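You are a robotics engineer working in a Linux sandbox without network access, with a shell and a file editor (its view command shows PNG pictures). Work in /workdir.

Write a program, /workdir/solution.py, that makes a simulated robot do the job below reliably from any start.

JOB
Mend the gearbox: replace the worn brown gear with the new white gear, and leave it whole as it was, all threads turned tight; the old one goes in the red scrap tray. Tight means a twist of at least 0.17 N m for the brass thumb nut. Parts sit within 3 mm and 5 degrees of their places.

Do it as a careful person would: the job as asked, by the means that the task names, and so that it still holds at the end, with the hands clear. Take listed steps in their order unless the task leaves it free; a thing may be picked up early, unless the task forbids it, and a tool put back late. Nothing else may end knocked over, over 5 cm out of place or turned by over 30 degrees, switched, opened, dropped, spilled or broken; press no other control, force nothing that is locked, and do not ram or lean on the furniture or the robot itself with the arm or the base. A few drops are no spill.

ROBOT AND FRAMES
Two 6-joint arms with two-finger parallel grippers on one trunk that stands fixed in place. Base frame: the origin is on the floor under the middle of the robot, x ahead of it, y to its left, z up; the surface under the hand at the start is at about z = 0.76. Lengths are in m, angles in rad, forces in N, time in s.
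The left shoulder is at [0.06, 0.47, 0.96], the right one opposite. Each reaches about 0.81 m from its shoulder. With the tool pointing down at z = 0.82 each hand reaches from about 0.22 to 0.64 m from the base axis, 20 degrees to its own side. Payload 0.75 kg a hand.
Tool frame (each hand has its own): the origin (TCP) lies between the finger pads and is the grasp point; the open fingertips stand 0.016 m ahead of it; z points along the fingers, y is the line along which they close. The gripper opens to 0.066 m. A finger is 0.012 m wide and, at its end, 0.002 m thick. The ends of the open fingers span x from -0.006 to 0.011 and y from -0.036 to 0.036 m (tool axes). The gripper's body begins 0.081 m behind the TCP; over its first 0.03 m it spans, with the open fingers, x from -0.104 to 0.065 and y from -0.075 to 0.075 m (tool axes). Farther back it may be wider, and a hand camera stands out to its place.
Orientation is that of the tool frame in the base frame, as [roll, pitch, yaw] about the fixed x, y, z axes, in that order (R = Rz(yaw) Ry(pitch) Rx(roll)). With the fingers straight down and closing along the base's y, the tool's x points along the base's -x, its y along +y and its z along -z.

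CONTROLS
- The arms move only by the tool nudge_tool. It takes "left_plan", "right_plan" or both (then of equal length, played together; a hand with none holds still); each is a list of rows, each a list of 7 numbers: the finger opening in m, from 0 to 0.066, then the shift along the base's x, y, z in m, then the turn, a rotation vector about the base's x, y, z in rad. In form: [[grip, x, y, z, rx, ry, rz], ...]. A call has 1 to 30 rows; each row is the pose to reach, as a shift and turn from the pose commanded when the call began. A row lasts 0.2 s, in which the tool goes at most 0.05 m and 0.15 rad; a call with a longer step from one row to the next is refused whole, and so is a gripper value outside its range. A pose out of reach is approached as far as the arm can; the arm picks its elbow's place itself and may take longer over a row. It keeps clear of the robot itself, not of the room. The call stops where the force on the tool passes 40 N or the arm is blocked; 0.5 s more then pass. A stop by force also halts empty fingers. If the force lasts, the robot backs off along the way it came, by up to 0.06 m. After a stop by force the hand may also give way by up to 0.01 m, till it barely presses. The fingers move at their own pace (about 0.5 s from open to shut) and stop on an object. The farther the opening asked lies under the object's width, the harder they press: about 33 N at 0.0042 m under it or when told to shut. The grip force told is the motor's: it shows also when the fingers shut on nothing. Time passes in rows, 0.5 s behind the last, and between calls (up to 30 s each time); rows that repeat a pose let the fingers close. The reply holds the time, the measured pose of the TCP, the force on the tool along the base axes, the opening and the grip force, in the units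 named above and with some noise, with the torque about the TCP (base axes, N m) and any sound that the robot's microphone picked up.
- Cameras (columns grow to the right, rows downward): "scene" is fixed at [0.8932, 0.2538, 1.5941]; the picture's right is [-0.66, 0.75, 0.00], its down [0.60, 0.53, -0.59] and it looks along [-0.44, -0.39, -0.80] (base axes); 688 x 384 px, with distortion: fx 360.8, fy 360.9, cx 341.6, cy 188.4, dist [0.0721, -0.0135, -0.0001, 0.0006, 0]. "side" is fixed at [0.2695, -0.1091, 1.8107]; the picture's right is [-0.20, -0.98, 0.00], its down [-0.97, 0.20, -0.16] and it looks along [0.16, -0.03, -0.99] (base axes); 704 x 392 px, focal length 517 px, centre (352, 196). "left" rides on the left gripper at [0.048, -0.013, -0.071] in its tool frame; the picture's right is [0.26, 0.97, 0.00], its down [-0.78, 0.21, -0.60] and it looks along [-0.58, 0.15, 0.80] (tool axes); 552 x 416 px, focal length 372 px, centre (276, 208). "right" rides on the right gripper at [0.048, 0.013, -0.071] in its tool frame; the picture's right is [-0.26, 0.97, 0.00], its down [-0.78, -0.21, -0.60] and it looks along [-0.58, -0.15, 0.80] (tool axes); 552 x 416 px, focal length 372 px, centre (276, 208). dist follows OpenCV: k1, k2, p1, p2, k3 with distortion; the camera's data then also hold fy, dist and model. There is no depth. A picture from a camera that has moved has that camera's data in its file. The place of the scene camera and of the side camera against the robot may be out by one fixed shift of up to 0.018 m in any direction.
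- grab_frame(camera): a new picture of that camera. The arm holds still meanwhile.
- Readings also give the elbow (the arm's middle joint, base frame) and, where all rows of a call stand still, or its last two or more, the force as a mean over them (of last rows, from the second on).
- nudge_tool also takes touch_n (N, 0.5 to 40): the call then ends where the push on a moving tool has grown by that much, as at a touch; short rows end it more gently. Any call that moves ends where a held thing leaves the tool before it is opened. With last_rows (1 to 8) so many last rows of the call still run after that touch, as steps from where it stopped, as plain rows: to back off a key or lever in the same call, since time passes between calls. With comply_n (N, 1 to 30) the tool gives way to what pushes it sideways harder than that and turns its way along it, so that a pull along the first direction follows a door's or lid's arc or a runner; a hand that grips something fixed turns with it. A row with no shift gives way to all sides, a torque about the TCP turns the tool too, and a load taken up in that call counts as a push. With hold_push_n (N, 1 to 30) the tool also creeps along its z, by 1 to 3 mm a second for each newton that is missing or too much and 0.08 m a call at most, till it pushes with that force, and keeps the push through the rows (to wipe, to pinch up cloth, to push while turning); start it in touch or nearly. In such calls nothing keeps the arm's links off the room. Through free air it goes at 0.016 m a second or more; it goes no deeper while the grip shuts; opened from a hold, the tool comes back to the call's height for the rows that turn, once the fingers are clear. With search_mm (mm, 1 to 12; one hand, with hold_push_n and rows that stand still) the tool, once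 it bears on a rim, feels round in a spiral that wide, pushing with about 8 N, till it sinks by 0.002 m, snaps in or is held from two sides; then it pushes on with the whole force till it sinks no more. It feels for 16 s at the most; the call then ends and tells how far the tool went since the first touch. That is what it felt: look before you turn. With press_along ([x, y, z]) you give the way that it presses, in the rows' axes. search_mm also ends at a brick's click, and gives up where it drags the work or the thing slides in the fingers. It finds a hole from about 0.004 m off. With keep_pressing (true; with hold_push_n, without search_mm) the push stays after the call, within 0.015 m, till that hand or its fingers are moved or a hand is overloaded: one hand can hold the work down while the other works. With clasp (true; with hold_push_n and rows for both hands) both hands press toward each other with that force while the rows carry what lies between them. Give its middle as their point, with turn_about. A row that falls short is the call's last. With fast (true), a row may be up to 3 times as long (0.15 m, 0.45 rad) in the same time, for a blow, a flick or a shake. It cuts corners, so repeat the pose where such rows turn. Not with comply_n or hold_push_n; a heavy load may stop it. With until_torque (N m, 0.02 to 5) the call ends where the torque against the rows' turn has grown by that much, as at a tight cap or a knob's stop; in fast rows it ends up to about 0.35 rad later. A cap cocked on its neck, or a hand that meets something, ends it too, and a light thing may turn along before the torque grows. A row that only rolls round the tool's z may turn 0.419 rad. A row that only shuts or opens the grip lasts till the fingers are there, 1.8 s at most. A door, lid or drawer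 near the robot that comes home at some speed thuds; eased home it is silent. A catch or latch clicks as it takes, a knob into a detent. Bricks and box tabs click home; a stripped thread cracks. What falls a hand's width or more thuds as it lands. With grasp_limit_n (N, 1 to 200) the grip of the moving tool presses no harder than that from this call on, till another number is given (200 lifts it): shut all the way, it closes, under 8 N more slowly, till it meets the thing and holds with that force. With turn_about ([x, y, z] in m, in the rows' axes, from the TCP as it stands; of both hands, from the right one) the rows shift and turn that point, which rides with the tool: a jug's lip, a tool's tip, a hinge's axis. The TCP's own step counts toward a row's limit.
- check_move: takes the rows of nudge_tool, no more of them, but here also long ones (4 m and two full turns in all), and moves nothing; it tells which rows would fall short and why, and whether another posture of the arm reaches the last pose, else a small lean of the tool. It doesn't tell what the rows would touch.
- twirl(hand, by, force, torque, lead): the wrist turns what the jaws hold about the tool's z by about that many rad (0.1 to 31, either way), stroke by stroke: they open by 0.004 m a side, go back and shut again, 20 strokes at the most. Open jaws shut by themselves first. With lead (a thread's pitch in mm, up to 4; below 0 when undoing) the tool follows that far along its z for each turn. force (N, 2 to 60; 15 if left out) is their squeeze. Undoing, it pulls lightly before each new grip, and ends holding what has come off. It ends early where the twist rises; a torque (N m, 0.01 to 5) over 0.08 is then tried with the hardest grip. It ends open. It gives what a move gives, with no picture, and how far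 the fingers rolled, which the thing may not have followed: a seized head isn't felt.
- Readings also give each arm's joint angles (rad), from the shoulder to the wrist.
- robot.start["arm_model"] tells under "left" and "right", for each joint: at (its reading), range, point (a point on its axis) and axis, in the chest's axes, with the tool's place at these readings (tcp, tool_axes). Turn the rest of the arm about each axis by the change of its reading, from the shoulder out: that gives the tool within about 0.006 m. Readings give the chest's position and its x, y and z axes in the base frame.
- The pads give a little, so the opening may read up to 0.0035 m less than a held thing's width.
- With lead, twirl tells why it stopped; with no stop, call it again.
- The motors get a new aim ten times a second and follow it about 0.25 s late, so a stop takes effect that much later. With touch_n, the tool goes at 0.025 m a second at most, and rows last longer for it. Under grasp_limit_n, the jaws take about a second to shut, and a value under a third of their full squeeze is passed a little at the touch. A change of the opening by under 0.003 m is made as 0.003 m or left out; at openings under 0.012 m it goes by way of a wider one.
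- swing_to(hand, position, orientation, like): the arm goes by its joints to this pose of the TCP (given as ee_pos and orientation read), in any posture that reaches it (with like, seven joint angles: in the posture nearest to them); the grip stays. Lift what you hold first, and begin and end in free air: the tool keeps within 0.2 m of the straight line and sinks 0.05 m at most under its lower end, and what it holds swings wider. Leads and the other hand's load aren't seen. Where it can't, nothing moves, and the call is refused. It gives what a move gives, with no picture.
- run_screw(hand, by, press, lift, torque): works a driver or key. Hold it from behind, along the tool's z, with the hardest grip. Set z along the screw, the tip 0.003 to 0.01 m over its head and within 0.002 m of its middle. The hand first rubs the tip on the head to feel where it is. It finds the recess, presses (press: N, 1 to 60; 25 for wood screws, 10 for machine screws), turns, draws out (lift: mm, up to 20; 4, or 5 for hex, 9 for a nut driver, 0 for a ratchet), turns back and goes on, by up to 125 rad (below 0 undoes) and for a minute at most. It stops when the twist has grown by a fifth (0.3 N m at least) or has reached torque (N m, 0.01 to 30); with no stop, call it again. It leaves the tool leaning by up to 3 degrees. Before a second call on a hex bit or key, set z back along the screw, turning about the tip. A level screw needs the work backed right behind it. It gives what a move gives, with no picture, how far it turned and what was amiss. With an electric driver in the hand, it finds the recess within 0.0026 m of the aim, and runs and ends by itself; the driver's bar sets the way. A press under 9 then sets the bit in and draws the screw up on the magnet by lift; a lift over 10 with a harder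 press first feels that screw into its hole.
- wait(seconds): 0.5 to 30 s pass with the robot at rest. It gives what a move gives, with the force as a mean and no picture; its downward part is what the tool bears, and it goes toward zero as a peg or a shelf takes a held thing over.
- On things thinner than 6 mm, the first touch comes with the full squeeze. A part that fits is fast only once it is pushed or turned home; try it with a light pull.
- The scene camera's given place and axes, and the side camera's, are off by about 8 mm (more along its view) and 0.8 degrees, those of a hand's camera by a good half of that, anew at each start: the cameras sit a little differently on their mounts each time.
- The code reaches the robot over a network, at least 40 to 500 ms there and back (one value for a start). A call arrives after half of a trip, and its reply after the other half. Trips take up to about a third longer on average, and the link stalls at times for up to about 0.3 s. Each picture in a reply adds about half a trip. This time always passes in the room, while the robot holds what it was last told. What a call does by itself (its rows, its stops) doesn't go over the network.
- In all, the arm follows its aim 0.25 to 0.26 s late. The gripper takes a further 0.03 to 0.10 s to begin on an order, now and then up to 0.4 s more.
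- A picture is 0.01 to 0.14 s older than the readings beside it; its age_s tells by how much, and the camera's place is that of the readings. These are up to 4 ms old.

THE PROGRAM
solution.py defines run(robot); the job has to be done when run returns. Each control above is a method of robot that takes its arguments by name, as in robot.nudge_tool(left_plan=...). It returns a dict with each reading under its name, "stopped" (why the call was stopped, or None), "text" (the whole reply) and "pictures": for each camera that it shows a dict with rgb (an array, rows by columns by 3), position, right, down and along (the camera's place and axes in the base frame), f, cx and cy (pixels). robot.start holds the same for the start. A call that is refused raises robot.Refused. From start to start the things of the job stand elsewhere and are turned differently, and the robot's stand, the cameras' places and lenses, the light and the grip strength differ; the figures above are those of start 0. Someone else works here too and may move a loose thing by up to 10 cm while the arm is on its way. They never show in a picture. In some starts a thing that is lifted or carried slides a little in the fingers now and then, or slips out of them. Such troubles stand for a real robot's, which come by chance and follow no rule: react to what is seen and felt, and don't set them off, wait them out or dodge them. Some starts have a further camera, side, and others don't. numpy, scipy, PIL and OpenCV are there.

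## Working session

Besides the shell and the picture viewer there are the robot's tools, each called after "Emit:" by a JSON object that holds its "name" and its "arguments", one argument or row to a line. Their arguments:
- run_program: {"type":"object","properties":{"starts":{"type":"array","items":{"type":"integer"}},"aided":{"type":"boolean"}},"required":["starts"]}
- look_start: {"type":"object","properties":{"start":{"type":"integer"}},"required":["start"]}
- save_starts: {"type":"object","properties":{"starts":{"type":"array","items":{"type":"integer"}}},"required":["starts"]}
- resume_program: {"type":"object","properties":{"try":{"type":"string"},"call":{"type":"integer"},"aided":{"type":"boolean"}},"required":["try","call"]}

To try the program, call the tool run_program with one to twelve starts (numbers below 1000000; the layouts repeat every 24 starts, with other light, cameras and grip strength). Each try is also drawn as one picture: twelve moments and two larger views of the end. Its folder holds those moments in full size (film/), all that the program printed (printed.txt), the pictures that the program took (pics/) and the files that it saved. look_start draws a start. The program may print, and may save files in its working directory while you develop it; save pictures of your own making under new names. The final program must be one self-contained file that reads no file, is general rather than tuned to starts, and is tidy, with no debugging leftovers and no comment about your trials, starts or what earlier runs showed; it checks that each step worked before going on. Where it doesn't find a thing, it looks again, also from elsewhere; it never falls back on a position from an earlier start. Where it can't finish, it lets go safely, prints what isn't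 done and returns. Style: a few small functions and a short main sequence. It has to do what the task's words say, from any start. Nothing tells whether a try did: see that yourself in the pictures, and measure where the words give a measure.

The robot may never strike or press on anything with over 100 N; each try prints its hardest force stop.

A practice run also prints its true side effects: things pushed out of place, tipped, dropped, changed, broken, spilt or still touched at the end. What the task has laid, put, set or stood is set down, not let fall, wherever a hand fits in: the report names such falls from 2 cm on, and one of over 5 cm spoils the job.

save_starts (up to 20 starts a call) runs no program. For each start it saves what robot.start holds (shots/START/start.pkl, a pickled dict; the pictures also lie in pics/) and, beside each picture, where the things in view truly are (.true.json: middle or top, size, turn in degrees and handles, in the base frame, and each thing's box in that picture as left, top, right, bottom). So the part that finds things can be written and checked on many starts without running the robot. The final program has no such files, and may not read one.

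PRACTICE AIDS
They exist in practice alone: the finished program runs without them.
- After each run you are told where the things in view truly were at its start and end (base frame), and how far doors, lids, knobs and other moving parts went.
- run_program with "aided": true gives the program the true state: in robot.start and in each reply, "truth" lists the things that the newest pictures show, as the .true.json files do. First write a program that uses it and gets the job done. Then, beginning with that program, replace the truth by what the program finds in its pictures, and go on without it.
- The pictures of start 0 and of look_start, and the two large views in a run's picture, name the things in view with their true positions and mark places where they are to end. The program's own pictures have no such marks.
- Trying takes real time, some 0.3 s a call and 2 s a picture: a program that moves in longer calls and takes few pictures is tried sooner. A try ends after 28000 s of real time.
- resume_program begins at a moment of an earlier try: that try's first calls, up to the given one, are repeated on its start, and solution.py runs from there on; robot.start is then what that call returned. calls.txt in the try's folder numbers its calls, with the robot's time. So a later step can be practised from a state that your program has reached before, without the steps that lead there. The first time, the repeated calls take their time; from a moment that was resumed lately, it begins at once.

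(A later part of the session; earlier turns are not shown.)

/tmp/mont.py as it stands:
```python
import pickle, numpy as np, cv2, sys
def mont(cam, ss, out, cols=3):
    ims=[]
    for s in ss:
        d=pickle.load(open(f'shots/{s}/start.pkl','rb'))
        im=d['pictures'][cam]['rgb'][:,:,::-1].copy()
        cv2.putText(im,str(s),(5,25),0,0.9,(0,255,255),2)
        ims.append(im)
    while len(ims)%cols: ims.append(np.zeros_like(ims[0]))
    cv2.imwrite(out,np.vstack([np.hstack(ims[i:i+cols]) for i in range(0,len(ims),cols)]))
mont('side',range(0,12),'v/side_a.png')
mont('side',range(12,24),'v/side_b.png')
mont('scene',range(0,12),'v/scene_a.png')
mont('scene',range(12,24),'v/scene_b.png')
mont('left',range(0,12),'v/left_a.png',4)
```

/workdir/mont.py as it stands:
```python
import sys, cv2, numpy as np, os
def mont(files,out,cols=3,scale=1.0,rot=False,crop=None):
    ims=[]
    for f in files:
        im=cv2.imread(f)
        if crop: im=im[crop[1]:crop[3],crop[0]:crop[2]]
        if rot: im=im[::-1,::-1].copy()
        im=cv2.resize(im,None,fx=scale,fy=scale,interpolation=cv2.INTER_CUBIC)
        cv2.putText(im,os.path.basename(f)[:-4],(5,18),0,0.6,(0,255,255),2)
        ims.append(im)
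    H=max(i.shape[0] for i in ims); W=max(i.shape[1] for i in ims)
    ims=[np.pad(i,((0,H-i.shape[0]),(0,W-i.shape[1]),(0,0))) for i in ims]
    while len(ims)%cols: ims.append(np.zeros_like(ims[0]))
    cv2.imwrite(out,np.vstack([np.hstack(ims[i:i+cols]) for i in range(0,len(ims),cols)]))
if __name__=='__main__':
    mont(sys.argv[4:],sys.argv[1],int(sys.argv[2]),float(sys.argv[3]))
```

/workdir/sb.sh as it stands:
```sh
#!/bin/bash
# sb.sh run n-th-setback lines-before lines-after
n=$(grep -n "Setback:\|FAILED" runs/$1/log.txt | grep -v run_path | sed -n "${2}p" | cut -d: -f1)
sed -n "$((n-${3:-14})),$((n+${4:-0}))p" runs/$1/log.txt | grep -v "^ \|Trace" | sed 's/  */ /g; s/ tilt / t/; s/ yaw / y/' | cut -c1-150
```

Emit:
{"name": "run_program", "arguments": {
  "starts": [100,101,102,103,104,105,106,107,114,120,121,122]
}}

```text
start 100: the program ran to its end; ended at 1139 s after 666 calls; force stops 0; side effects: none; picture: runs/026_start100/film.png
truly, at the start (base frame, m): motor on its service plate middle [0.479, 0.089, 0.818], turned -87.0 degrees; new white gear middle [0.299, 0.371, 0.779], turned -127.0 degrees; gearbox cover middle [0.46, 0.153, 0.831], turned -87.0 degrees; brass thumb nut middle [0.457, 0.199, 0.855], turned -87.0 degrees; brass thumb nut middle [0.463, 0.107, 0.855], turned -87.0 degrees; pull knob middle [0.46, 0.145, 0.877], turned -87.0 degrees; red scrap tray top [0.326, 0.011, 0.764], turned -87.0 degrees; red scrap tray middle [0.326, 0.011, 0.774], turned -87.0 degrees; service board middle [0.402, 0.415, 0.768], turned -78.0 degrees; leaflet middle [0.706, 0.244, 0.893], turned -91.0 degrees
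truly, at the end (base frame, m): motor on its service plate middle [0.478, 0.089, 0.818], turned -86.0 degrees; new white gear middle [0.459, 0.146, 0.818], turned 165.0 degrees; gearbox cover middle [0.458, 0.154, 0.831], turned -86.0 degrees; brass thumb nut middle [0.456, 0.199, 0.855], turned -111.0 degrees; brass thumb nut middle [0.462, 0.107, 0.855], turned -123.0 degrees; pull knob middle [0.459, 0.145, 0.877], turned -41.0 degrees; worn brown gear middle [0.328, 0.012, 0.774], turned -54.0 degrees; red scrap tray top [0.326, 0.011, 0.764], turned -87.0 degrees; service board middle [0.402, 0.415, 0.768], turned -78.0 degrees; test block lid middle [0.573, 0.65, 0.79], turned to -0.0 degrees (shut 0.0, open 100.0); quick-connect test block middle [0.58, 0.65, 0.781], turned -90.0 degrees
truly, parts that move: test block lid turns from 0 (shut) to 100 (open) degrees: -0 at the start, -0 to -0 on the way, -0 at the end; upper loop-side guard clip turns from 0 (shut) to 80 (open) degrees: 80 at the start, 80 to 80 on the way, 80 at the end; fan head turns from 0 (shut) to 35 (open) degrees: 0.1 at the start, 0.1 to 0.1 on the way, 0.1 at the end
Setback: the knob is not where it was
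DONE real 1507

start 101: the program ran to its end; ended at 971 s after 509 calls; force stops 0; side effects: none; picture: runs/026_start101/film.png
truly, at the start (base frame, m): motor on its service plate middle [0.487, -0.136, 0.818], turned -100.0 degrees; new white gear middle [0.397, 0.061, 0.776], turned 118.0 degrees; gearbox cover middle [0.484, -0.069, 0.831], turned -100.0 degrees; brass thumb nut middle [0.492, -0.024, 0.855], turned -100.0 degrees; brass thumb nut middle [0.476, -0.115, 0.855], turned -100.0 degrees; pull knob middle [0.482, -0.077, 0.877], turned -100.0 degrees; red scrap tray top [0.309, -0.219, 0.764], turned -84.0 degrees; service board middle [0.422, 0.18, 0.768], turned -99.0 degrees; red scrap tray middle [0.309, -0.219, 0.774], turned -84.0 degrees
truly, at the end (base frame, m): motor on its service plate middle [0.487, -0.136, 0.818], turned -100.0 degrees; new white gear middle [0.482, -0.077, 0.818], turned 100.0 degrees; clutch collar middle [0.342, -0.424, 0.766], turned -165.0 degrees; gearbox cover middle [0.452, -0.506, 0.775], turned -180.0 degrees; brass thumb nut middle [0.418, -0.385, 0.769], turned -178.0 degrees; brass thumb nut middle [0.344, -0.34, 0.769], turned -84.0 degrees; pull knob middle [0.501, -0.393, 0.773], turned -165.0 degrees; worn brown gear middle [0.309, -0.216, 0.774], turned -137.0 degrees; red scrap tray top [0.309, -0.219, 0.764], turned -84.0 degrees; test block lid middle [0.573, 0.45, 0.79], turned to -0.0 degrees (shut 0.0, open 100.0); new white capacitor middle [0.531, 0.687, 0.769], turned -70.0 degrees; quick-connect test block middle [0.58, 0.45, 0.781], turned -90.0 degrees; red scrap tray middle [0.309, -0.219, 0.774], turned -84.0 degrees; new black capacitor middle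 [0.603, 0.719, 0.769], turned -20.0 degrees; service board middle [0.422, 0.18, 0.768], turned -99.0 degrees
truly, parts that move: test block lid turns from 0 (shut) to 100 (open) degrees: -0 at the start, -0 to -0 on the way, -0 at the end; meter test key slides from 0 (shut) to 2 (open) mm: -0 at the start, -0 to -0 on the way, -0 at the end; upper loop-side guard clip turns from 0 (shut) to 80 (open) degrees: 80 at the start, 80 to 80 on the way, 80 at the end; fan head turns from 0 (shut) to 35 (open) degrees: 0.1 at the start, 0.1 to 0.1 on the way, 0.1 at the end; fan rotor turns from 0 (shut) to 360 (open) degrees: -0.1 at the start, -0.1 to -0.1 on the way, -0.1 at the end; fan tilt joint turns from 0 (shut) to 25 (open) degrees: -0 at the start, -0 to -0 on the way, -0 at the end
Setback: the new gear is not where it was
Setback: the new gear sits badly in the fingers
Setback: the new gear sits badly in the fingers
Setback: the fingers missed the new gear
Setback: the new gear is not in its place
Setback: the new gear is not in its place
FAILED in step 8 Unfinished('the new gear is not in its place')

start 102: the program ran to its end; ended at 1048 s after 514 calls; force stops 0; side effects: none; picture: runs/026_start102/film.png
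truly, at the start (base frame, m): motor on its service plate middle [0.484, -0.091, 0.818], turned -81.0 degrees; new white gear middle [0.442, 0.189, 0.779], turned -130.0 degrees; gearbox cover middle [0.459, -0.029, 0.831], turned -81.0 degrees; brass thumb nut middle [0.451, 0.016, 0.855], turned -81.0 degrees; brass thumb nut middle [0.466, -0.074, 0.855], turned -81.0 degrees; pull knob middle [0.46, -0.037, 0.877], turned -81.0 degrees; red scrap tray top [0.313, -0.139, 0.764], turned -92.0 degrees; red scrap tray middle [0.313, -0.139, 0.774], turned -92.0 degrees; service board middle [0.427, 0.257, 0.768], turned -105.0 degrees; leaflet middle [0.722, 0.124, 0.893], turned -91.0 degrees
truly, at the end (base frame, m): motor on its service plate middle [0.483, -0.091, 0.818], turned -81.0 degrees; new white gear middle [0.305, 0.0, 0.77], turned -150.0 degrees; gearbox cover middle [0.458, -0.029, 0.831], turned -81.0 degrees; brass thumb nut middle [0.448, 0.014, 0.863], turned -138.0 degrees; brass thumb nut middle [0.481, -0.348, 0.769], turned -70.0 degrees; pull knob middle [0.362, -0.276, 0.773], turned -150.0 degrees; red scrap tray top [0.313, -0.139, 0.764], turned -92.0 degrees; test block lid middle [0.572, 0.5, 0.79], turned to -0.0 degrees (shut 0.0, open 100.0); quick-connect test block middle [0.58, 0.5, 0.781], turned -90.0 degrees; service board middle [0.427, 0.257, 0.768], turned -105.0 degrees; new white capacitor middle [0.531, 0.737, 0.769], turned -70.0 degrees
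truly, parts that move: test block lid turns from 0 (shut) to 100 (open) degrees: -0 at the start, -0 to -0 on the way, -0 at the end; upper loop-side guard clip turns from 0 (shut) to 80 (open) degrees: 80 at the start, 80 to 80 on the way, 80 at the end; fan head turns from 0 (shut) to 35 (open) degrees: 0.1 at the start, 0.1 to 0.1 on the way, 0.1 at the end; meter test key slides from 0 (shut) to 2 (open) mm: -0 at the start, -0 to -0 on the way, -0 at the end; fan rotor turns from 0 (shut) to 360 (open) degrees: -0.1 at the start, -0.1 to -0.1 on the way, -0.1 at the end
Setback: the thumb nut is not on its stud
Setback: the thumb nut can't be found
Setback: the thumb nut can't be found
Setback: the thumb nut can't be found
Setback: the thumb nut can't be found
Setback: the thumb nut can't be found
FAILED in step 4 Unfinished("the thumb nut can't be found")

start 103: the program ran to its end; ended at 305 s after 157 calls; force stops 0; side effects: none; picture: runs/026_start103/film.png
truly, at the start (base frame, m): motor on its service plate middle [0.502, 0.08, 0.818], turned -93.0 degrees; new white gear middle [0.387, 0.429, 0.779], turned 147.0 degrees; gearbox cover middle [0.491, 0.146, 0.831], turned -93.0 degrees; brass thumb nut middle [0.493, 0.191, 0.855], turned -93.0 degrees; brass thumb nut middle [0.489, 0.1, 0.855], turned -93.0 degrees; pull knob middle [0.491, 0.138, 0.877], turned -93.0 degrees; red scrap tray top [0.308, 0.101, 0.764], turned -85.0 degrees; red scrap tray middle [0.308, 0.101, 0.774], turned -85.0 degrees; service board middle [0.412, 0.468, 0.768], turned -91.0 degrees
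truly, at the end (base frame, m): motor on its service plate middle [0.502, 0.08, 0.818], turned -93.0 degrees; new white gear middle [0.387, 0.429, 0.779], turned 147.0 degrees; gearbox cover middle [0.491, 0.146, 0.831], turned -93.0 degrees; brass thumb nut middle [0.493, 0.191, 0.855], turned -93.0 degrees; brass thumb nut middle [0.489, 0.1, 0.855], turned -93.0 degrees; pull knob middle [0.491, 0.138, 0.877], turned -93.0 degrees; red scrap tray top [0.308, 0.101, 0.764], turned -85.0 degrees; service board middle [0.412, 0.468, 0.768], turned -91.0 degrees; test block lid middle [0.572, 0.75, 0.79], turned to -0.0 degrees (shut 0.0, open 100.0); quick-connect test block middle [0.58, 0.75, 0.781], turned -90.0 degrees
truly, parts that move: test block lid turns from 0 (shut) to 100 (open) degrees: -0 at the start, -0 to -0 on the way, -0 at the end; upper loop-side guard clip turns from 0 (shut) to 80 (open) degrees: 80 at the start, 80 to 80 on the way, 80 at the end; fan head turns from 0 (shut) to 35 (open) degrees: 0.1 at the start, 0.1 to 0.1 on the way, 0.1 at the end; fan rotor turns from 0 (shut) to 360 (open) degrees: -0.1 at the start, -0.1 to -0.1 on the way, -0.1 at the end; lower loop-side guard clip turns from 0 (shut) to 80 (open) degrees: 80 at the start, 80 to 80 on the way, 80 at the end
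Setback: the gearbox doesn't show well
Setback: the gearbox doesn't show well
Setback: the gearbox doesn't show well
Setback: the gearbox doesn't show well
Setback: the gearbox doesn't show well
Setback: the gearbox doesn't show well
FAILED in step 0 Unfinished("the gearbox doesn't show well")

start 104: the program ran to its end; ended at 1391 s after 692 calls; force stops 0; side effects: none; picture: runs/026_start104/film.png
truly, at the start (base frame, m): motor on its service plate middle [0.509, -0.205, 0.818], turned -85.0 degrees; new white gear middle [0.419, 0.053, 0.779], turned -40.0 degrees; gearbox cover middle [0.488, -0.141, 0.831], turned -85.0 degrees; brass thumb nut middle [0.484, -0.095, 0.855], turned -85.0 degrees; brass thumb nut middle [0.492, -0.187, 0.855], turned -85.0 degrees; pull knob middle [0.489, -0.149, 0.877], turned -85.0 degrees; red scrap tray top [0.333, -0.294, 0.764], turned -79.0 degrees; service board middle [0.438, 0.109, 0.768], turned -90.0 degrees; red scrap tray middle [0.333, -0.294, 0.774], turned -79.0 degrees; upper loop-side guard clip middle [0.783, -0.274, 1.06], turned to 80.0 degrees (shut 0.0, open 80.0); red motor lead middle [0.755, -0.397, 0.832]
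truly, at the end (base frame, m): motor on its service plate middle [0.506, -0.204, 0.818], turned -84.0 degrees; new white gear middle [0.485, -0.149, 0.818], turned -37.0 degrees; gearbox cover middle [0.484, -0.141, 0.831], turned -84.0 degrees; brass thumb nut middle [0.48, -0.096, 0.855], turned -117.0 degrees; brass thumb nut middle [0.49, -0.187, 0.855], turned -106.0 degrees; pull knob middle [0.486, -0.149, 0.877], turned -84.0 degrees; worn brown gear middle [0.334, -0.293, 0.774], turned -153.0 degrees; red scrap tray top [0.333, -0.294, 0.764], turned -79.0 degrees; new white capacitor middle [0.531, 0.587, 0.769], turned -70.0 degrees; red scrap tray middle [0.333, -0.294, 0.774], turned -79.0 degrees; meter test key middle [0.558, 0.7, 0.798], slid to -0.0 (shut 0.0, open 0.002); test block lid middle [0.573, 0.35, 0.79], turned to -0.0 degrees (shut 0.0, open 100.0); new black capacitor middle [0.603, 0.619, 0.769], turned -20.0 degrees; quick-connect test block middle [0.58, 0.35, 0.781], turned -90.0 degrees; insulating tape middle [0.52, 0.8, 0.769], turned -90.0 degrees
truly, parts that move: upper loop-side guard clip turns from 0 (shut) to 80 (open) degrees: 80 at the start, 80 to 80 on the way, 80 at the end; test block lid turns from 0 (shut) to 100 (open) degrees: -0 at the start, -0 to -0 on the way, -0 at the end; meter test key slides from 0 (shut) to 2 (open) mm: -0 at the start, -0 to -0 on the way, -0 at the end; fan head turns from 0 (shut) to 35 (open) degrees: 0.1 at the start, 0.1 to 0.1 on the way, 0.1 at the end; fan tilt joint turns from 0 (shut) to 25 (open) degrees: -0 at the start, -0 to -0 on the way, -0 at the end
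DONE real 1813

start 105: the program ran to its end; ended at 1398 s after 767 calls; force stops 0; side effects: none; picture: runs/026_start105/film.png
truly, at the start (base frame, m): motor on its service plate middle [0.49, -0.127, 0.818], turned -85.0 degrees; new white gear middle [0.306, 0.103, 0.779], turned 65.0 degrees; gearbox cover middle [0.469, -0.064, 0.831], turned -85.0 degrees; brass thumb nut middle [0.465, -0.018, 0.855], turned -85.0 degrees; brass thumb nut middle [0.473, -0.11, 0.855], turned -85.0 degrees; pull knob middle [0.47, -0.072, 0.877], turned -85.0 degrees; red scrap tray top [0.306, -0.233, 0.764], turned -85.0 degrees; service board middle [0.412, 0.176, 0.768], turned -84.0 degrees; red scrap tray middle [0.306, -0.233, 0.774], turned -85.0 degrees
truly, at the end (base frame, m): motor on its service plate middle [0.487, -0.127, 0.818], turned -83.0 degrees; new white gear middle [0.466, -0.072, 0.818], turned 89.0 degrees; gearbox cover middle [0.465, -0.064, 0.831], turned -84.0 degrees; brass thumb nut middle [0.46, -0.018, 0.855], turned -171.0 degrees; brass thumb nut middle [0.47, -0.11, 0.855], turned -122.0 degrees; pull knob middle [0.466, -0.072, 0.877], turned -84.0 degrees; red scrap tray top [0.306, -0.233, 0.764], turned -85.0 degrees; test block lid middle [0.573, 0.45, 0.79], turned to -0.0 degrees (shut 0.0, open 100.0); new white capacitor middle [0.531, 0.687, 0.769], turned -70.0 degrees; quick-connect test block middle [0.58, 0.45, 0.781], turned -90.0 degrees; red scrap tray middle [0.306, -0.233, 0.774], turned -85.0 degrees; new black capacitor middle [0.603, 0.719, 0.769], turned -20.0 degrees; meter test key middle [0.558, 0.8, 0.798], slid to -0.0 (shut 0.0, open 0.002)
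truly, parts that move: test block lid turns from 0 (shut) to 100 (open) degrees: -0 at the start, -0 to -0 on the way, -0 at the end; meter test key slides from 0 (shut) to 2 (open) mm: -0 at the start, -0 to -0 on the way, -0 at the end; upper loop-side guard clip turns from 0 (shut) to 80 (open) degrees: 80 at the start, 80 to 80 on the way, 80 at the end; fan head turns from 0 (shut) to 35 (open) degrees: 0.1 at the start, 0.1 to 0.1 on the way, 0.1 at the end; fan rotor turns from 0 (shut) to 360 (open) degrees: -0.1 at the start, -0.1 to -0.1 on the way, -0.1 at the end
Setback: the new gear is not where it was
DONE real 1846

start 106: the program ran to its end; ended at 1330 s after 683 calls; force stops 8, the hardest at 40 N; side effects: none; picture: runs/026_start106/film.png
truly, at the start (base frame, m): motor on its service plate middle [0.485, -0.2, 0.818], turned -85.0 degrees; new white gear middle [0.367, 0.104, 0.779], turned -77.0 degrees; gearbox cover middle [0.464, -0.137, 0.831], turned -85.0 degrees; brass thumb nut middle [0.46, -0.091, 0.855], turned -85.0 degrees; brass thumb nut middle [0.468, -0.183, 0.855], turned -85.0 degrees; pull knob middle [0.465, -0.145, 0.877], turned -85.0 degrees; red scrap tray top [0.329, -0.236, 0.764], turned -85.0 degrees; service board middle [0.401, 0.101, 0.768], turned -75.0 degrees; red scrap tray middle [0.329, -0.236, 0.774], turned -85.0 degrees
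truly, at the end (base frame, m): motor on its service plate middle [0.483, -0.2, 0.818], turned -84.0 degrees; new white gear middle [0.462, -0.145, 0.818], turned -53.0 degrees; gearbox cover middle [0.46, -0.137, 0.831], turned -84.0 degrees; brass thumb nut middle [0.456, -0.092, 0.855], turned -161.0 degrees; brass thumb nut middle [0.434, -0.228, 0.779], turned 24.0 degrees; pull knob middle [0.428, -0.446, 0.773], turned 179.0 degrees; worn brown gear middle [0.331, -0.235, 0.774], turned -143.0 degrees; red scrap tray top [0.329, -0.236, 0.764], turned -85.0 degrees; new white capacitor middle [0.531, 0.637, 0.769], turned -70.0 degrees; test block lid middle [0.572, 0.4, 0.79], turned to -0.0 degrees (shut 0.0, open 100.0); red scrap tray middle [0.329, -0.236, 0.774], turned -85.0 degrees; quick-connect test block middle [0.58, 0.4, 0.781], turned -90.0 degrees
truly, parts that move: test block lid turns from 0 (shut) to 100 (open) degrees: -0 at the start, -0 to -0 on the way, -0 at the end; meter test key slides from 0 (shut) to 2 (open) mm: -0 at the start, -0 to -0 on the way, -0 at the end; upper loop-side guard clip turns from 0 (shut) to 80 (open) degrees: 80 at the start, 80 to 80 on the way, 80 at the end; fan head turns from 0 (shut) to 35 (open) degrees: 0.1 at the start, 0.1 to 0.1 on the way, 0.1 at the end
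Setback: the thumb nut slipped out of the fingers
Setback: the fingers don't get around the thumb nut
Setback: the fingers don't get around the thumb nut
Setback: the fingers don't get around the thumb nut
Setback: the fingers don't get around the thumb nut
Setback: the fingers don't get around the thumb nut
Setback: the fingers don't get around the thumb nut
FAILED in step 12 Unfinished("the fingers don't get around the thumb nut")

start 107: the program ran to its end; ended at 1468 s after 777 calls; force stops 0; side effects: none; picture: runs/026_start107/film.png
truly, at the start (base frame, m): motor on its service plate middle [0.494, -0.148, 0.818], turned -87.0 degrees; new white gear middle [0.321, 0.156, 0.779], turned 26.0 degrees; gearbox cover middle [0.476, -0.084, 0.831], turned -87.0 degrees; brass thumb nut middle [0.474, -0.038, 0.855], turned -87.0 degrees; brass thumb nut middle [0.478, -0.13, 0.855], turned -87.0 degrees; pull knob middle [0.476, -0.092, 0.877], turned -87.0 degrees; red scrap tray top [0.338, -0.197, 0.764], turned -83.0 degrees; service board middle [0.423, 0.175, 0.768], turned -73.0 degrees; red scrap tray middle [0.338, -0.197, 0.774], turned -83.0 degrees; leaflet middle [0.743, 0.081, 0.893], turned -94.0 degrees
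truly, at the end (base frame, m): motor on its service plate middle [0.491, -0.148, 0.818], turned -86.0 degrees; new white gear middle [0.472, -0.092, 0.818], turned 36.0 degrees; gearbox cover middle [0.471, -0.084, 0.831], turned -86.0 degrees; brass thumb nut middle [0.468, -0.038, 0.855], turned -172.0 degrees; brass thumb nut middle [0.474, -0.13, 0.855], turned -156.0 degrees; pull knob middle [0.472, -0.092, 0.877], turned -91.0 degrees; worn brown gear middle [0.34, -0.195, 0.774], turned -156.0 degrees; red scrap tray top [0.338, -0.197, 0.764], turned -83.0 degrees; test block lid middle [0.573, 0.45, 0.79], turned to -0.0 degrees (shut 0.0, open 100.0); new white capacitor middle [0.531, 0.687, 0.769], turned -70.0 degrees; quick-connect test block middle [0.58, 0.45, 0.781], turned -90.0 degrees; red scrap tray middle [0.338, -0.197, 0.774], turned -83.0 degrees; new black capacitor middle [0.603, 0.719, 0.769], turned -20.0 degrees; meter test key middle [0.558, 0.8, 0.798], slid to -0.0 (shut 0.0, open 0.002)
truly, parts that move: test block lid turns from 0 (shut) to 100 (open) degrees: -0 at the start, -0 to -0 on the way, -0 at the end; meter test key slides from 0 (shut) to 2 (open) mm: -0 at the start, -0 to -0 on the way, -0 at the end; upper loop-side guard clip turns from 0 (shut) to 80 (open) degrees: 80 at the start, 80 to 80 on the way, 80 at the end; fan head turns from 0 (shut) to 35 (open) degrees: 0.1 at the start, 0.1 to 0.1 on the way, 0.1 at the end; fan tilt joint turns from 0 (shut) to 25 (open) degrees: -0 at the start, -0 to -0 on the way, -0 at the end
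Setback: the fingers missed the worn gear
DONE real 1978

start 114: the program ran to its end; ended at 855 s after 504 calls; force stops 0; side effects: none; picture: runs/026_start114/film.png
truly, at the start (base frame, m): motor on its service plate middle [0.532, -0.154, 0.818], turned -88.0 degrees; new white gear middle [0.408, 0.127, 0.779], turned 137.0 degrees; gearbox cover middle [0.515, -0.089, 0.831], turned -88.0 degrees; brass thumb nut middle [0.513, -0.043, 0.855], turned -88.0 degrees; brass thumb nut middle [0.517, -0.135, 0.855], turned -88.0 degrees; pull knob middle [0.515, -0.097, 0.877], turned -88.0 degrees; red scrap tray top [0.371, -0.191, 0.764], turned -83.0 degrees; red scrap tray middle [0.371, -0.191, 0.774], turned -83.0 degrees; service board middle [0.473, 0.222, 0.768], turned -98.0 degrees
truly, at the end (base frame, m): motor on its service plate middle [0.532, -0.154, 0.818], turned -88.0 degrees; new white gear middle [0.322, -0.029, 0.77], turned 116.0 degrees; gearbox cover middle [0.515, -0.089, 0.831], turned -88.0 degrees; brass thumb nut middle [0.51, -0.045, 0.863], turned -148.0 degrees; brass thumb nut middle [0.398, -0.349, 0.769], turned -81.0 degrees; pull knob middle [0.561, -0.41, 0.773], turned -166.0 degrees; red scrap tray top [0.371, -0.191, 0.764], turned -83.0 degrees; test block lid middle [0.623, 0.45, 0.79], turned to -0.0 degrees (shut 0.0, open 100.0); new white capacitor middle [0.581, 0.687, 0.769], turned -70.0 degrees; quick-connect test block middle [0.63, 0.45, 0.781], turned -90.0 degrees; red scrap tray middle [0.371, -0.191, 0.774], turned -83.0 degrees; service board middle [0.473, 0.222, 0.768], turned -98.0 degrees
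truly, parts that move: test block lid turns from 0 (shut) to 100 (open) degrees: -0 at the start, -0 to -0 on the way, -0 at the end; upper loop-side guard clip turns from 0 (shut) to 80 (open) degrees: 80 at the start, 80 to 80 on the way, 80 at the end; fan head turns from 0 (shut) to 35 (open) degrees: 0.1 at the start, 0.1 to 0.1 on the way, 0.1 at the end; lower loop-side guard clip turns from 0 (shut) to 80 (open) degrees: 80 at the start, 80 to 80 on the way, 80 at the end; fan tilt joint turns from 0 (shut) to 25 (open) degrees: -0 at the start, -0 to -0 on the way, -0 at the end; meter test key slides from 0 (shut) to 2 (open) mm: -0 at the start, -0 to -0 on the way, -0 at the end
Setback: the thumb nut is not on its stud
Setback: the thumb nut can't be found
Setback: the thumb nut can't be found
Setback: the thumb nut can't be found
Setback: the thumb nut can't be found
Setback: the thumb nut can't be found
FAILED in step 4 Unfinished("the thumb nut can't be found")

start 120: the program ran to its end; ended at 1575 s after 828 calls; force stops 0; side effects: none; picture: runs/026_start120/film.png
truly, at the start (base frame, m): motor on its service plate middle [0.541, -0.184, 0.818], turned -80.0 degrees; new white gear middle [0.459, 0.012, 0.777], turned -117.0 degrees; gearbox cover middle [0.515, -0.123, 0.831], turned -80.0 degrees; brass thumb nut middle [0.507, -0.077, 0.855], turned -80.0 degrees; brass thumb nut middle [0.523, -0.168, 0.855], turned -80.0 degrees; pull knob middle [0.516, -0.13, 0.877], turned -80.0 degrees; red scrap tray top [0.367, -0.267, 0.764], turned -76.0 degrees; red scrap tray middle [0.367, -0.267, 0.774], turned -76.0 degrees; service board middle [0.463, 0.136, 0.768], turned -73.0 degrees
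truly, at the end (base frame, m): motor on its service plate middle [0.54, -0.182, 0.818], turned -80.0 degrees; new white gear middle [0.515, -0.129, 0.818], turned 172.0 degrees; gearbox cover middle [0.514, -0.12, 0.831], turned -80.0 degrees; brass thumb nut middle [0.505, -0.076, 0.855], turned -142.0 degrees; brass thumb nut middle [0.522, -0.166, 0.855], turned -156.0 degrees; pull knob middle [0.515, -0.129, 0.877], turned -79.0 degrees; worn brown gear middle [0.366, -0.267, 0.774], turned -152.0 degrees; red scrap tray top [0.367, -0.267, 0.764], turned -76.0 degrees; red scrap tray middle [0.367, -0.267, 0.774], turned -76.0 degrees; new white capacitor middle [0.581, 0.637, 0.769], turned -70.0 degrees; test block lid middle [0.622, 0.4, 0.79], turned to -0.0 degrees (shut 0.0, open 100.0)
truly, parts that move: test block lid turns from 0 (shut) to 100 (open) degrees: -0 at the start, -0 to -0 on the way, -0 at the end; meter test key slides from 0 (shut) to 2 (open) mm: -0 at the start, -0 to -0 on the way, -0 at the end; upper loop-side guard clip turns from 0 (shut) to 80 (open) degrees: 80 at the start, 80 to 80 on the way, 80 at the end; fan head turns from 0 (shut) to 35 (open) degrees: 0.1 at the start, 0.1 to 0.1 on the way, 0.1 at the end; lower loop-side guard clip turns from 0 (shut) to 80 (open) degrees: 80 at the start, 80 to 80 on the way, 80 at the end
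Setback: the new gear is not in its place
Setback: the cover doesn't go home
DONE real 2114

start 121: the program ran to its end; ended at 1244 s after 715 calls; force stops 0; side effects: none; picture: runs/026_start121/film.png
truly, at the start (base frame, m): motor on its service plate middle [0.493, 0.029, 0.818], turned -79.0 degrees; new white gear middle [0.473, 0.278, 0.779], turned 102.0 degrees; gearbox cover middle [0.466, 0.09, 0.831], turned -79.0 degrees; brass thumb nut middle [0.457, 0.135, 0.855], turned -79.0 degrees; brass thumb nut middle [0.475, 0.045, 0.855], turned -79.0 degrees; pull knob middle [0.467, 0.082, 0.877], turned -79.0 degrees; red scrap tray top [0.323, -0.037, 0.764], turned -82.0 degrees; red scrap tray middle [0.323, -0.037, 0.774], turned -82.0 degrees; service board middle [0.412, 0.361, 0.768], turned -71.0 degrees; leaflet middle [0.723, 0.323, 0.893], turned -85.0 degrees
truly, at the end (base frame, m): motor on its service plate middle [0.492, 0.031, 0.818], turned -78.0 degrees; new white gear middle [0.466, 0.083, 0.818], turned 46.0 degrees; gearbox cover middle [0.463, 0.091, 0.831], turned -78.0 degrees; brass thumb nut middle [0.454, 0.136, 0.855], turned -49.0 degrees; brass thumb nut middle [0.473, 0.046, 0.855], turned -136.0 degrees; pull knob middle [0.465, 0.083, 0.877], turned -78.0 degrees; worn brown gear middle [0.324, -0.034, 0.774], turned -62.0 degrees; red scrap tray top [0.323, -0.037, 0.764], turned -82.0 degrees; service board middle [0.412, 0.361, 0.768], turned -71.0 degrees; test block lid middle [0.573, 0.65, 0.79], turned to -0.0 degrees (shut 0.0, open 100.0); quick-connect test block middle [0.58, 0.65, 0.781], turned -90.0 degrees
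truly, parts that move: test block lid turns from 0 (shut) to 100 (open) degrees: -0 at the start, -0 to -0 on the way, -0 at the end; upper loop-side guard clip turns from 0 (shut) to 80 (open) degrees: 80 at the start, 80 to 80 on the way, 80 at the end; fan head turns from 0 (shut) to 35 (open) degrees: 0.1 at the start, 0.1 to 0.1 on the way, 0.1 at the end; lower loop-side guard clip turns from 0 (shut) to 80 (open) degrees: 80 at the start, 80 to 80 on the way, 80 at the end; fan rotor turns from 0 (shut) to 360 (open) degrees: -0.1 at the start, -0.1 to -0.1 on the way, -0.1 at the end
DONE real 1732

start 122: the program ran to its end; ended at 1461 s after 730 calls; force stops 0; side effects: none; picture: runs/026_start122/film.png
truly, at the start (base frame, m): motor on its service plate middle [0.488, -0.214, 0.818], turned -102.0 degrees; new white gear middle [0.37, 0.162, 0.779], turned 35.0 degrees; gearbox cover middle [0.487, -0.147, 0.831], turned -102.0 degrees; brass thumb nut middle [0.496, -0.102, 0.855], turned -102.0 degrees; brass thumb nut middle [0.477, -0.192, 0.855], turned -102.0 degrees; pull knob middle [0.485, -0.155, 0.877], turned -102.0 degrees; red scrap tray top [0.324, -0.223, 0.764], turned -98.0 degrees; red scrap tray middle [0.324, -0.223, 0.774], turned -98.0 degrees; service board middle [0.408, 0.227, 0.768], turned -84.0 degrees
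truly, at the end (base frame, m): motor on its service plate middle [0.484, -0.213, 0.818], turned -100.0 degrees; new white gear middle [0.479, -0.154, 0.818], turned 23.0 degrees; gearbox cover middle [0.481, -0.146, 0.831], turned -100.0 degrees; brass thumb nut middle [0.488, -0.101, 0.855], turned -120.0 degrees; brass thumb nut middle [0.473, -0.192, 0.855], turned -132.0 degrees; pull knob middle [0.479, -0.154, 0.877], turned -103.0 degrees; worn brown gear middle [0.323, -0.222, 0.774], turned -137.0 degrees; red scrap tray top [0.324, -0.223, 0.764], turned -98.0 degrees; test block lid middle [0.572, 0.45, 0.79], turned to -0.0 degrees (shut 0.0, open 100.0); new white capacitor middle [0.531, 0.687, 0.769], turned -70.0 degrees; quick-connect test block middle [0.58, 0.45, 0.781], turned -90.0 degrees; red scrap tray middle [0.324, -0.223, 0.774], turned -98.0 degrees; service board middle [0.408, 0.227, 0.768], turned -84.0 degrees; new black capacitor middle [0.603, 0.719, 0.769], turned -20.0 degrees; meter test key middle [0.558, 0.8, 0.798], slid to -0.0 (shut 0.0, open 0.002)
truly, parts that move: test block lid turns from 0 (shut) to 100 (open) degrees: -0 at the start, -0 to -0 on the way, -0 at the end; meter test key slides from 0 (shut) to 2 (open) mm: -0 at the start, -0 to -0 on the way, -0 at the end; upper loop-side guard clip turns from 0 (shut) to 80 (open) degrees: 80 at the start, 80 to 80 on the way, 80 at the end; fan head turns from 0 (shut) to 35 (open) degrees: 0.1 at the start, 0.1 to 0.1 on the way, 0.1 at the end
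DONE real 1910
```

```bash
cd /workdir; head -42 runs/026_start103/log.txt | sed 's/  */ /g' | cut -c1-110; ./sb.sh 026_start102 1 10 12;  ./sb.sh 026_start114 1 8 10
```

```text
[0 p0 t0] STEP 0 prepare real 0 cpu 1
[2 p1 t2] match fingers 0.94 at [ 303.4 -517.1 1026.8] tilt 179.5 yaw 168.8
[2 p1 t2] fit fingers 0.94 at [ 303.4 -517.1 1026.8] tilt 179.5 yaw 168.8
[4 p2 t5] match fingers 0.93 at [ 295.4 515.4 1031.2] tilt 179.1 yaw -168.3
[4 p2 t5] fit fingers 0.93 at [ 295.4 515.4 1031.2] tilt 179.1 yaw -168.3
[6 p3 t9] match box 0.63 at [493.3 101.3 861.1] tilt 1.2 yaw -96.2
[6 p3 t9] match box 0.74 at [498.6 111.7 851.5] tilt 1.0 yaw -94.4
[6 p3 t9] match box 0.34 at [482.1 98.1 857.2] tilt 5.5 yaw -82.9
[6 p3 t9] match box 0.30 at [441.3 58.1 860.4] tilt 2.9 yaw -4.4
[6 p3 t9] match box 0.25 at [462.7 -26.1 860.9] tilt 4.7 yaw -2.7
[6 p3 t9] match box 0.25 at [468.7 -5.3 858.3] tilt 2.0 yaw 8.1
[6 p3 t9] match box 0.27 at [475.6 -5.4 823. ] tilt 3.1 yaw 83.7
[6 p3 t9] match box 0.24 at [504.9 12. 845.3] tilt 3.8 yaw 90.4
[6 p3 t9] match box 0.27 at [510.5 12.4 839.5] tilt 1.2 yaw 95.4
[6 p3 t9] match box 0.23 at [522.2 22.5 823.5] tilt 1.6 yaw 172.4
[6 p3 t9] match box 0.22 at [529.6 42.7 831. ] tilt 3.0 yaw -178.2
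[6 p3 t9] match box 0.21 at [523.3 36.9 831.4] tilt 3.7 yaw -173.2
[8 p4 t12] match box 0.87 at [504. 132.2 836.5] tilt 1.8 yaw -96.9
[8 p4 t12] match box 0.88 at [504. 132.2 836.5] tilt 1.8 yaw -96.9
[8 p4 t12] match box 0.26 at [494.7 121.1 849.4] tilt 1.5 yaw -85.2
[8 p4 t12] match box 0.23 at [439.8 75.3 856.5] tilt 1.8 yaw -5.1
[8 p4 t12] match box 0.15 at [488.6 30. 863.1] tilt 2.1 yaw -2.3
[8 p4 t12] match box 0.14 at [482.7 17.7 868.6] tilt 1.0 yaw 8.2
[8 p4 t12] match box 0.20 at [495.8 18.8 850.9] tilt 2.6 yaw 84.3
[8 p4 t12] match box 0.22 at [498.4 21.3 845.2] tilt 2.5 yaw 87.2
[8 p4 t12] match box 0.20 at [497. 32.9 847.1] tilt 1.2 yaw 95.2
[8 p4 t12] match box 0.20 at [539.8 116.1 868.7] tilt 1.5 yaw 173.4
[8 p4 t12] match box 0.21 at [544.7 124.3 861.7] tilt 1.0 yaw -178.6
[8 p4 t12] match box 0.20 at [542.2 132.5 866.2] tilt 2.9 yaw -172.9
[11 p5 t21] match fingers 0.92 at [439.1 165.8 986.6] tilt 174.8 yaw 143.3
[11 p5 t21] fit fingers 0.92 at [439.1 165.8 986.6] tilt 174.8 yaw 143.3
[11 p5 t21] track box 0.35 at [479.8 136.4 835.6] tilt 4.5 yaw -93.5
[13 p6 t25] match fingers 0.93 at [468.2 114.7 935.1] tilt 171.3 yaw -166.5
[13 p6 t25] fit fingers 0.93 at [468.2 114.7 935.1] tilt 171.3 yaw -166.5
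[13 p6 t25] track box 0.19 at [483.4 145.8 828.3] tilt 0.7 yaw -96.3
[15 p7 t28] match fingers 0.93 at [469.7 132.9 954. ] tilt 162.2 yaw -132.1
[15 p7 t28] fit fingers 0.93 at [469.7 132.9 954. ] tilt 162.2 yaw -132.0
[15 p7 t28] track box 0.21 at [484. 145.9 831.7] tilt 1.7 yaw -96.1
[17 p8 t33] match fingers 0.94 at [408. 159.6 950.3] tilt 156.8 yaw 140.8
[17 p8 t33] fit fingers 0.94 at [408. 159.6 950.3] tilt 156.8 yaw 140.8
[17 p8 t33] track box 0.24 at [495.8 146.7 817.9] tilt 4.1 yaw -96.6
[19 p9 t38] match fingers 0.94 at [468.6 173.5 957.5] tilt 163.0 yaw 57.1
[237 p65 t478] grip r G [-43.7 -1.9 32.7] z[-11.2 12.8] F[ 0. 1.3 -0.7] w46.5 ff 0.1
[240 p66 t482] track box 0.90 at [466.3 -28.9 843.6] y-80.9 
[240 p66 t482] match NUT 0.69 at [457.9 15.6 850.5] t0.0 y-80.9
[240 p66 t482] ON PIN thumb nut [ 0.71 -1.3 6.86] 0.69 t0.0
[241 p66 t485] NUT 6.86 [-0.4 -0.54 0.56] [ 0.02 0.23 -0.35]
[242 p66 t490] send {'grasp_limit_n': 15} r G [-42.3 -5.2 32.2] z[-10.7 12.1] F[1.7 1.6 0.6] w23.7 M[-0.23 0.36 -0.12] q6 -2.69
[243 p66 t492] grip r G [-44.3 -3.1 35.2] z[-11.2 12.7] F[-7.7 -8.8 -1.9] w45.5 ff 0.0
[246 p67 t496] track box 0.86 at [466.4 -29. 843.6] y-80.5 
[246 p67 t496] match NUT 0.34 at [458.6 16.4 849.2] t0.0 y-80.5
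[246 p67 t496] ON PIN thumb nut [-0.03 -0.32 5.52] 0.34 t0.0
[246 p67 t496] Setback: the thumb nut is not on its stud
[247 p67 t498] grip r G [-45.2 -3.1 35.3] z[-11.3 12.9] F[-0.2 0.9 0.4] w55.7 ff 0.1
[248 p67 t502] line miss [ 2.9 5. 10.8] r G [-49.7 0.6 86.1] z[-12.2 13.6] F[-1.2 -3.4 -6.3] w55.7
[250 p68 t503] track box 0.91 at [466.2 -28.8 843.9] t0.1 y-80.8
[252 p69 t506] track box 0.93 at [465.7 -29. 843.8] y-80.9 
[252 p69 t506] match NUT 0.46 at [457.6 16.1 846. ] t0.0 y-80.9
[252 p69 t506] ON PIN thumb nut [ 0.2 -0.86 2.13] 0.46 t0.0
[255 p70 t514] spot thumb nut 0.41 at [422. 25.2 770. ] t2.2
[257 p71 t517] spot thumb nut 0.45 at [629.9 151.5 764.1] t1.4
[259 p72 t521] spot thumb nut 0.30 at [348.7 411.1 753.6] t2.1
[262 p73 t528] spot thumb nut 0.42 at [447.4 46.6 766.9] t0.5
[265 p74 t536] spot thumb nut 0.46 at [634.7 337. 754.7] t1.5
[267 p75 t540] spot thumb nut 0.39 at [ 514.8 -134.4 765. ] t1.7
[244 p62 t419] match NUT 0.68 at [516.1 -37.7 847.9] t0.0 y-87.3
[244 p62 t419] ON PIN thumb nut [-0.08 0.07 5.83] 0.68 t0.0
[245 p62 t422] NUT 5.83 [-0.49 -1.44 -2.45] [-0.19 0.22 -0.11]
[246 p62 t427] send {'grasp_limit_n': 15} r G [-42.7 -4.7 32.9] z[-10.3 11.7] F[-13.3 -12.4 -0.2] w23.5 M[ 0.1 -0.03 0.05] q6 -2.69
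[247 p62 t429] grip r G [-42.3 -4.9 33. ] z[-10.2 11.7] F[ 0.4 -0.1 0.8] w45.5 ff 0.2
[250 p63 t432] track box 0.86 at [518.3 -83.4 842. ] y-87.2 
[250 p63 t432] match NUT 0.27 at [514.3 -38.6 846.7] t0.0 y-87.2
[250 p63 t432] ON PIN thumb nut [ 1.06 -1.76 4.71] 0.27 t0.0
[250 p63 t432] Setback: the thumb nut is not on its stud
[251 p63 t434] grip r G [-44.6 -2. 35.9] z[-10.9 12.7] F[-0.1 -0.7 0.1] w55.7 ff 0.0
[252 p63 t438] line miss [ 3.4 4.7 12.7] r G [-49.1 1.7 88.6] z[-11.9 13.4] F[-2.6 -2.2 -4.6] w55.7
[254 p64 t439] track box 0.88 at [517. -83.6 842.6] t0.1 y-87.2
[256 p65 t441] track box 0.90 at [518.5 -82.9 842.6] y-87.2 
[256 p65 t441] match NUT 0.32 at [513.7 -38.4 845.5] t0.0 y-87.2
[256 p65 t441] ON PIN thumb nut [ 1.28 -2.57 2.94] 0.32 t0.0
[259 p66 t449] spot thumb nut 0.49 at [645.5 199.4 767.5] t2.0
[261 p67 t452] spot thumb nut 0.48 at [ 596.5 -117.6 751. ] t2.3
[263 p68 t454] spot thumb nut 0.25 at [493.4 104.7 766.5] t0.9
[266 p69 t461] spot thumb nut 0.43 at [318.4 -25. 757.5] t1.7
```

```bash
cd /workdir; python mont.py v/a.png 3 0.62 runs/026_start102/o066.jpg runs/026_start102/o067.jpg runs/026_start102/o069.jpg runs/026_start114/o063.jpg runs/026_start114/o065.jpg runs/026_start103/o005.jpg; grep -n "ON PIN\|send {" runs/026_start114/log.txt | sed 's/  */ /g' | cut -c1-120 | tail -18
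```

```text
211:[206 p57 t348] ON PIN thumb nut [-0.01 0.2 1.3 ] 0.58 tilt 0.1
213:[208 p57 t355] send {'grasp_limit_n': 15} r G [-43.5 -2.1 32.3] z[-11. 12.6] F[ 0.6 -0.2 -2.2] w24.1 M[ 0.12 0.02 -0
217:[212 p58 t360] ON PIN thumb nut [-0.04 0.19 2.15] 0.55 tilt 0.0
221:[216 p58 t370] send {'grasp_limit_n': 15} r G [-44.1 -1.7 30.6] z[-11. 12.6] F[-2.7 -1.5 0.2] w24.4 M[ 0.02 -0.17 -0
225:[220 p59 t375] ON PIN thumb nut [-0.06 0.13 3.33] 0.60 tilt 0.0
231:[226 p59 t387] send {'grasp_limit_n': 15} r G [-43.4 -3.9 32. ] z[-10.7 12.3] F[6.9 7.1 2.1] w24.4 M[-0.22 0.23 -0.1
235:[230 p60 t393] ON PIN thumb nut [-0.02 0.06 4.15] 0.61 tilt 0.1
237:[232 p60 t400] send {'grasp_limit_n': 15} r G [-43.7 -2.3 34.1] z[-11.1 12.7] F[1.3 0.9 0. ] w24.1 M[ 0.04 0.06 -0.1
241:[236 p61 t405] ON PIN thumb nut [-0.09 0.21 4.7 ] 0.62 tilt 0.0
245:[240 p61 t415] send {'grasp_limit_n': 15} r G [-43.8 -2.3 32.3] z[-10.8 12.5] F[ 2.6 1.6 -1. ] w24.4 M[-0.04 0.1 -0.
249:[244 p62 t419] ON PIN thumb nut [-0.08 0.07 5.83] 0.68 tilt 0.0
251:[246 p62 t427] send {'grasp_limit_n': 15} r G [-42.7 -4.7 32.9] z[-10.3 11.7] F[-13.3 -12.4 -0.2] w23.5 M[ 0.1 -0.03
255:[250 p63 t432] ON PIN thumb nut [ 1.06 -1.76 4.71] 0.27 tilt 0.0
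262:[256 p65 t441] ON PIN thumb nut [ 1.28 -2.57 2.94] 0.32 tilt 0.0
287:[306 p85 t524] ON PIN thumb nut [ 1.46 -2.69 3.38] 0.28 tilt 0.0
312:[356 p105 t608] ON PIN thumb nut [ 1.63 -2.68 3.69] 0.37 tilt 0.0
337:[406 p125 t692] ON PIN thumb nut [ 1.74 -2.56 3.38] 0.37 tilt 0.0
362:[456 p145 t775] ON PIN thumb nut [ 1.65 -2.7 3.42] 0.34 tilt 0.0
```

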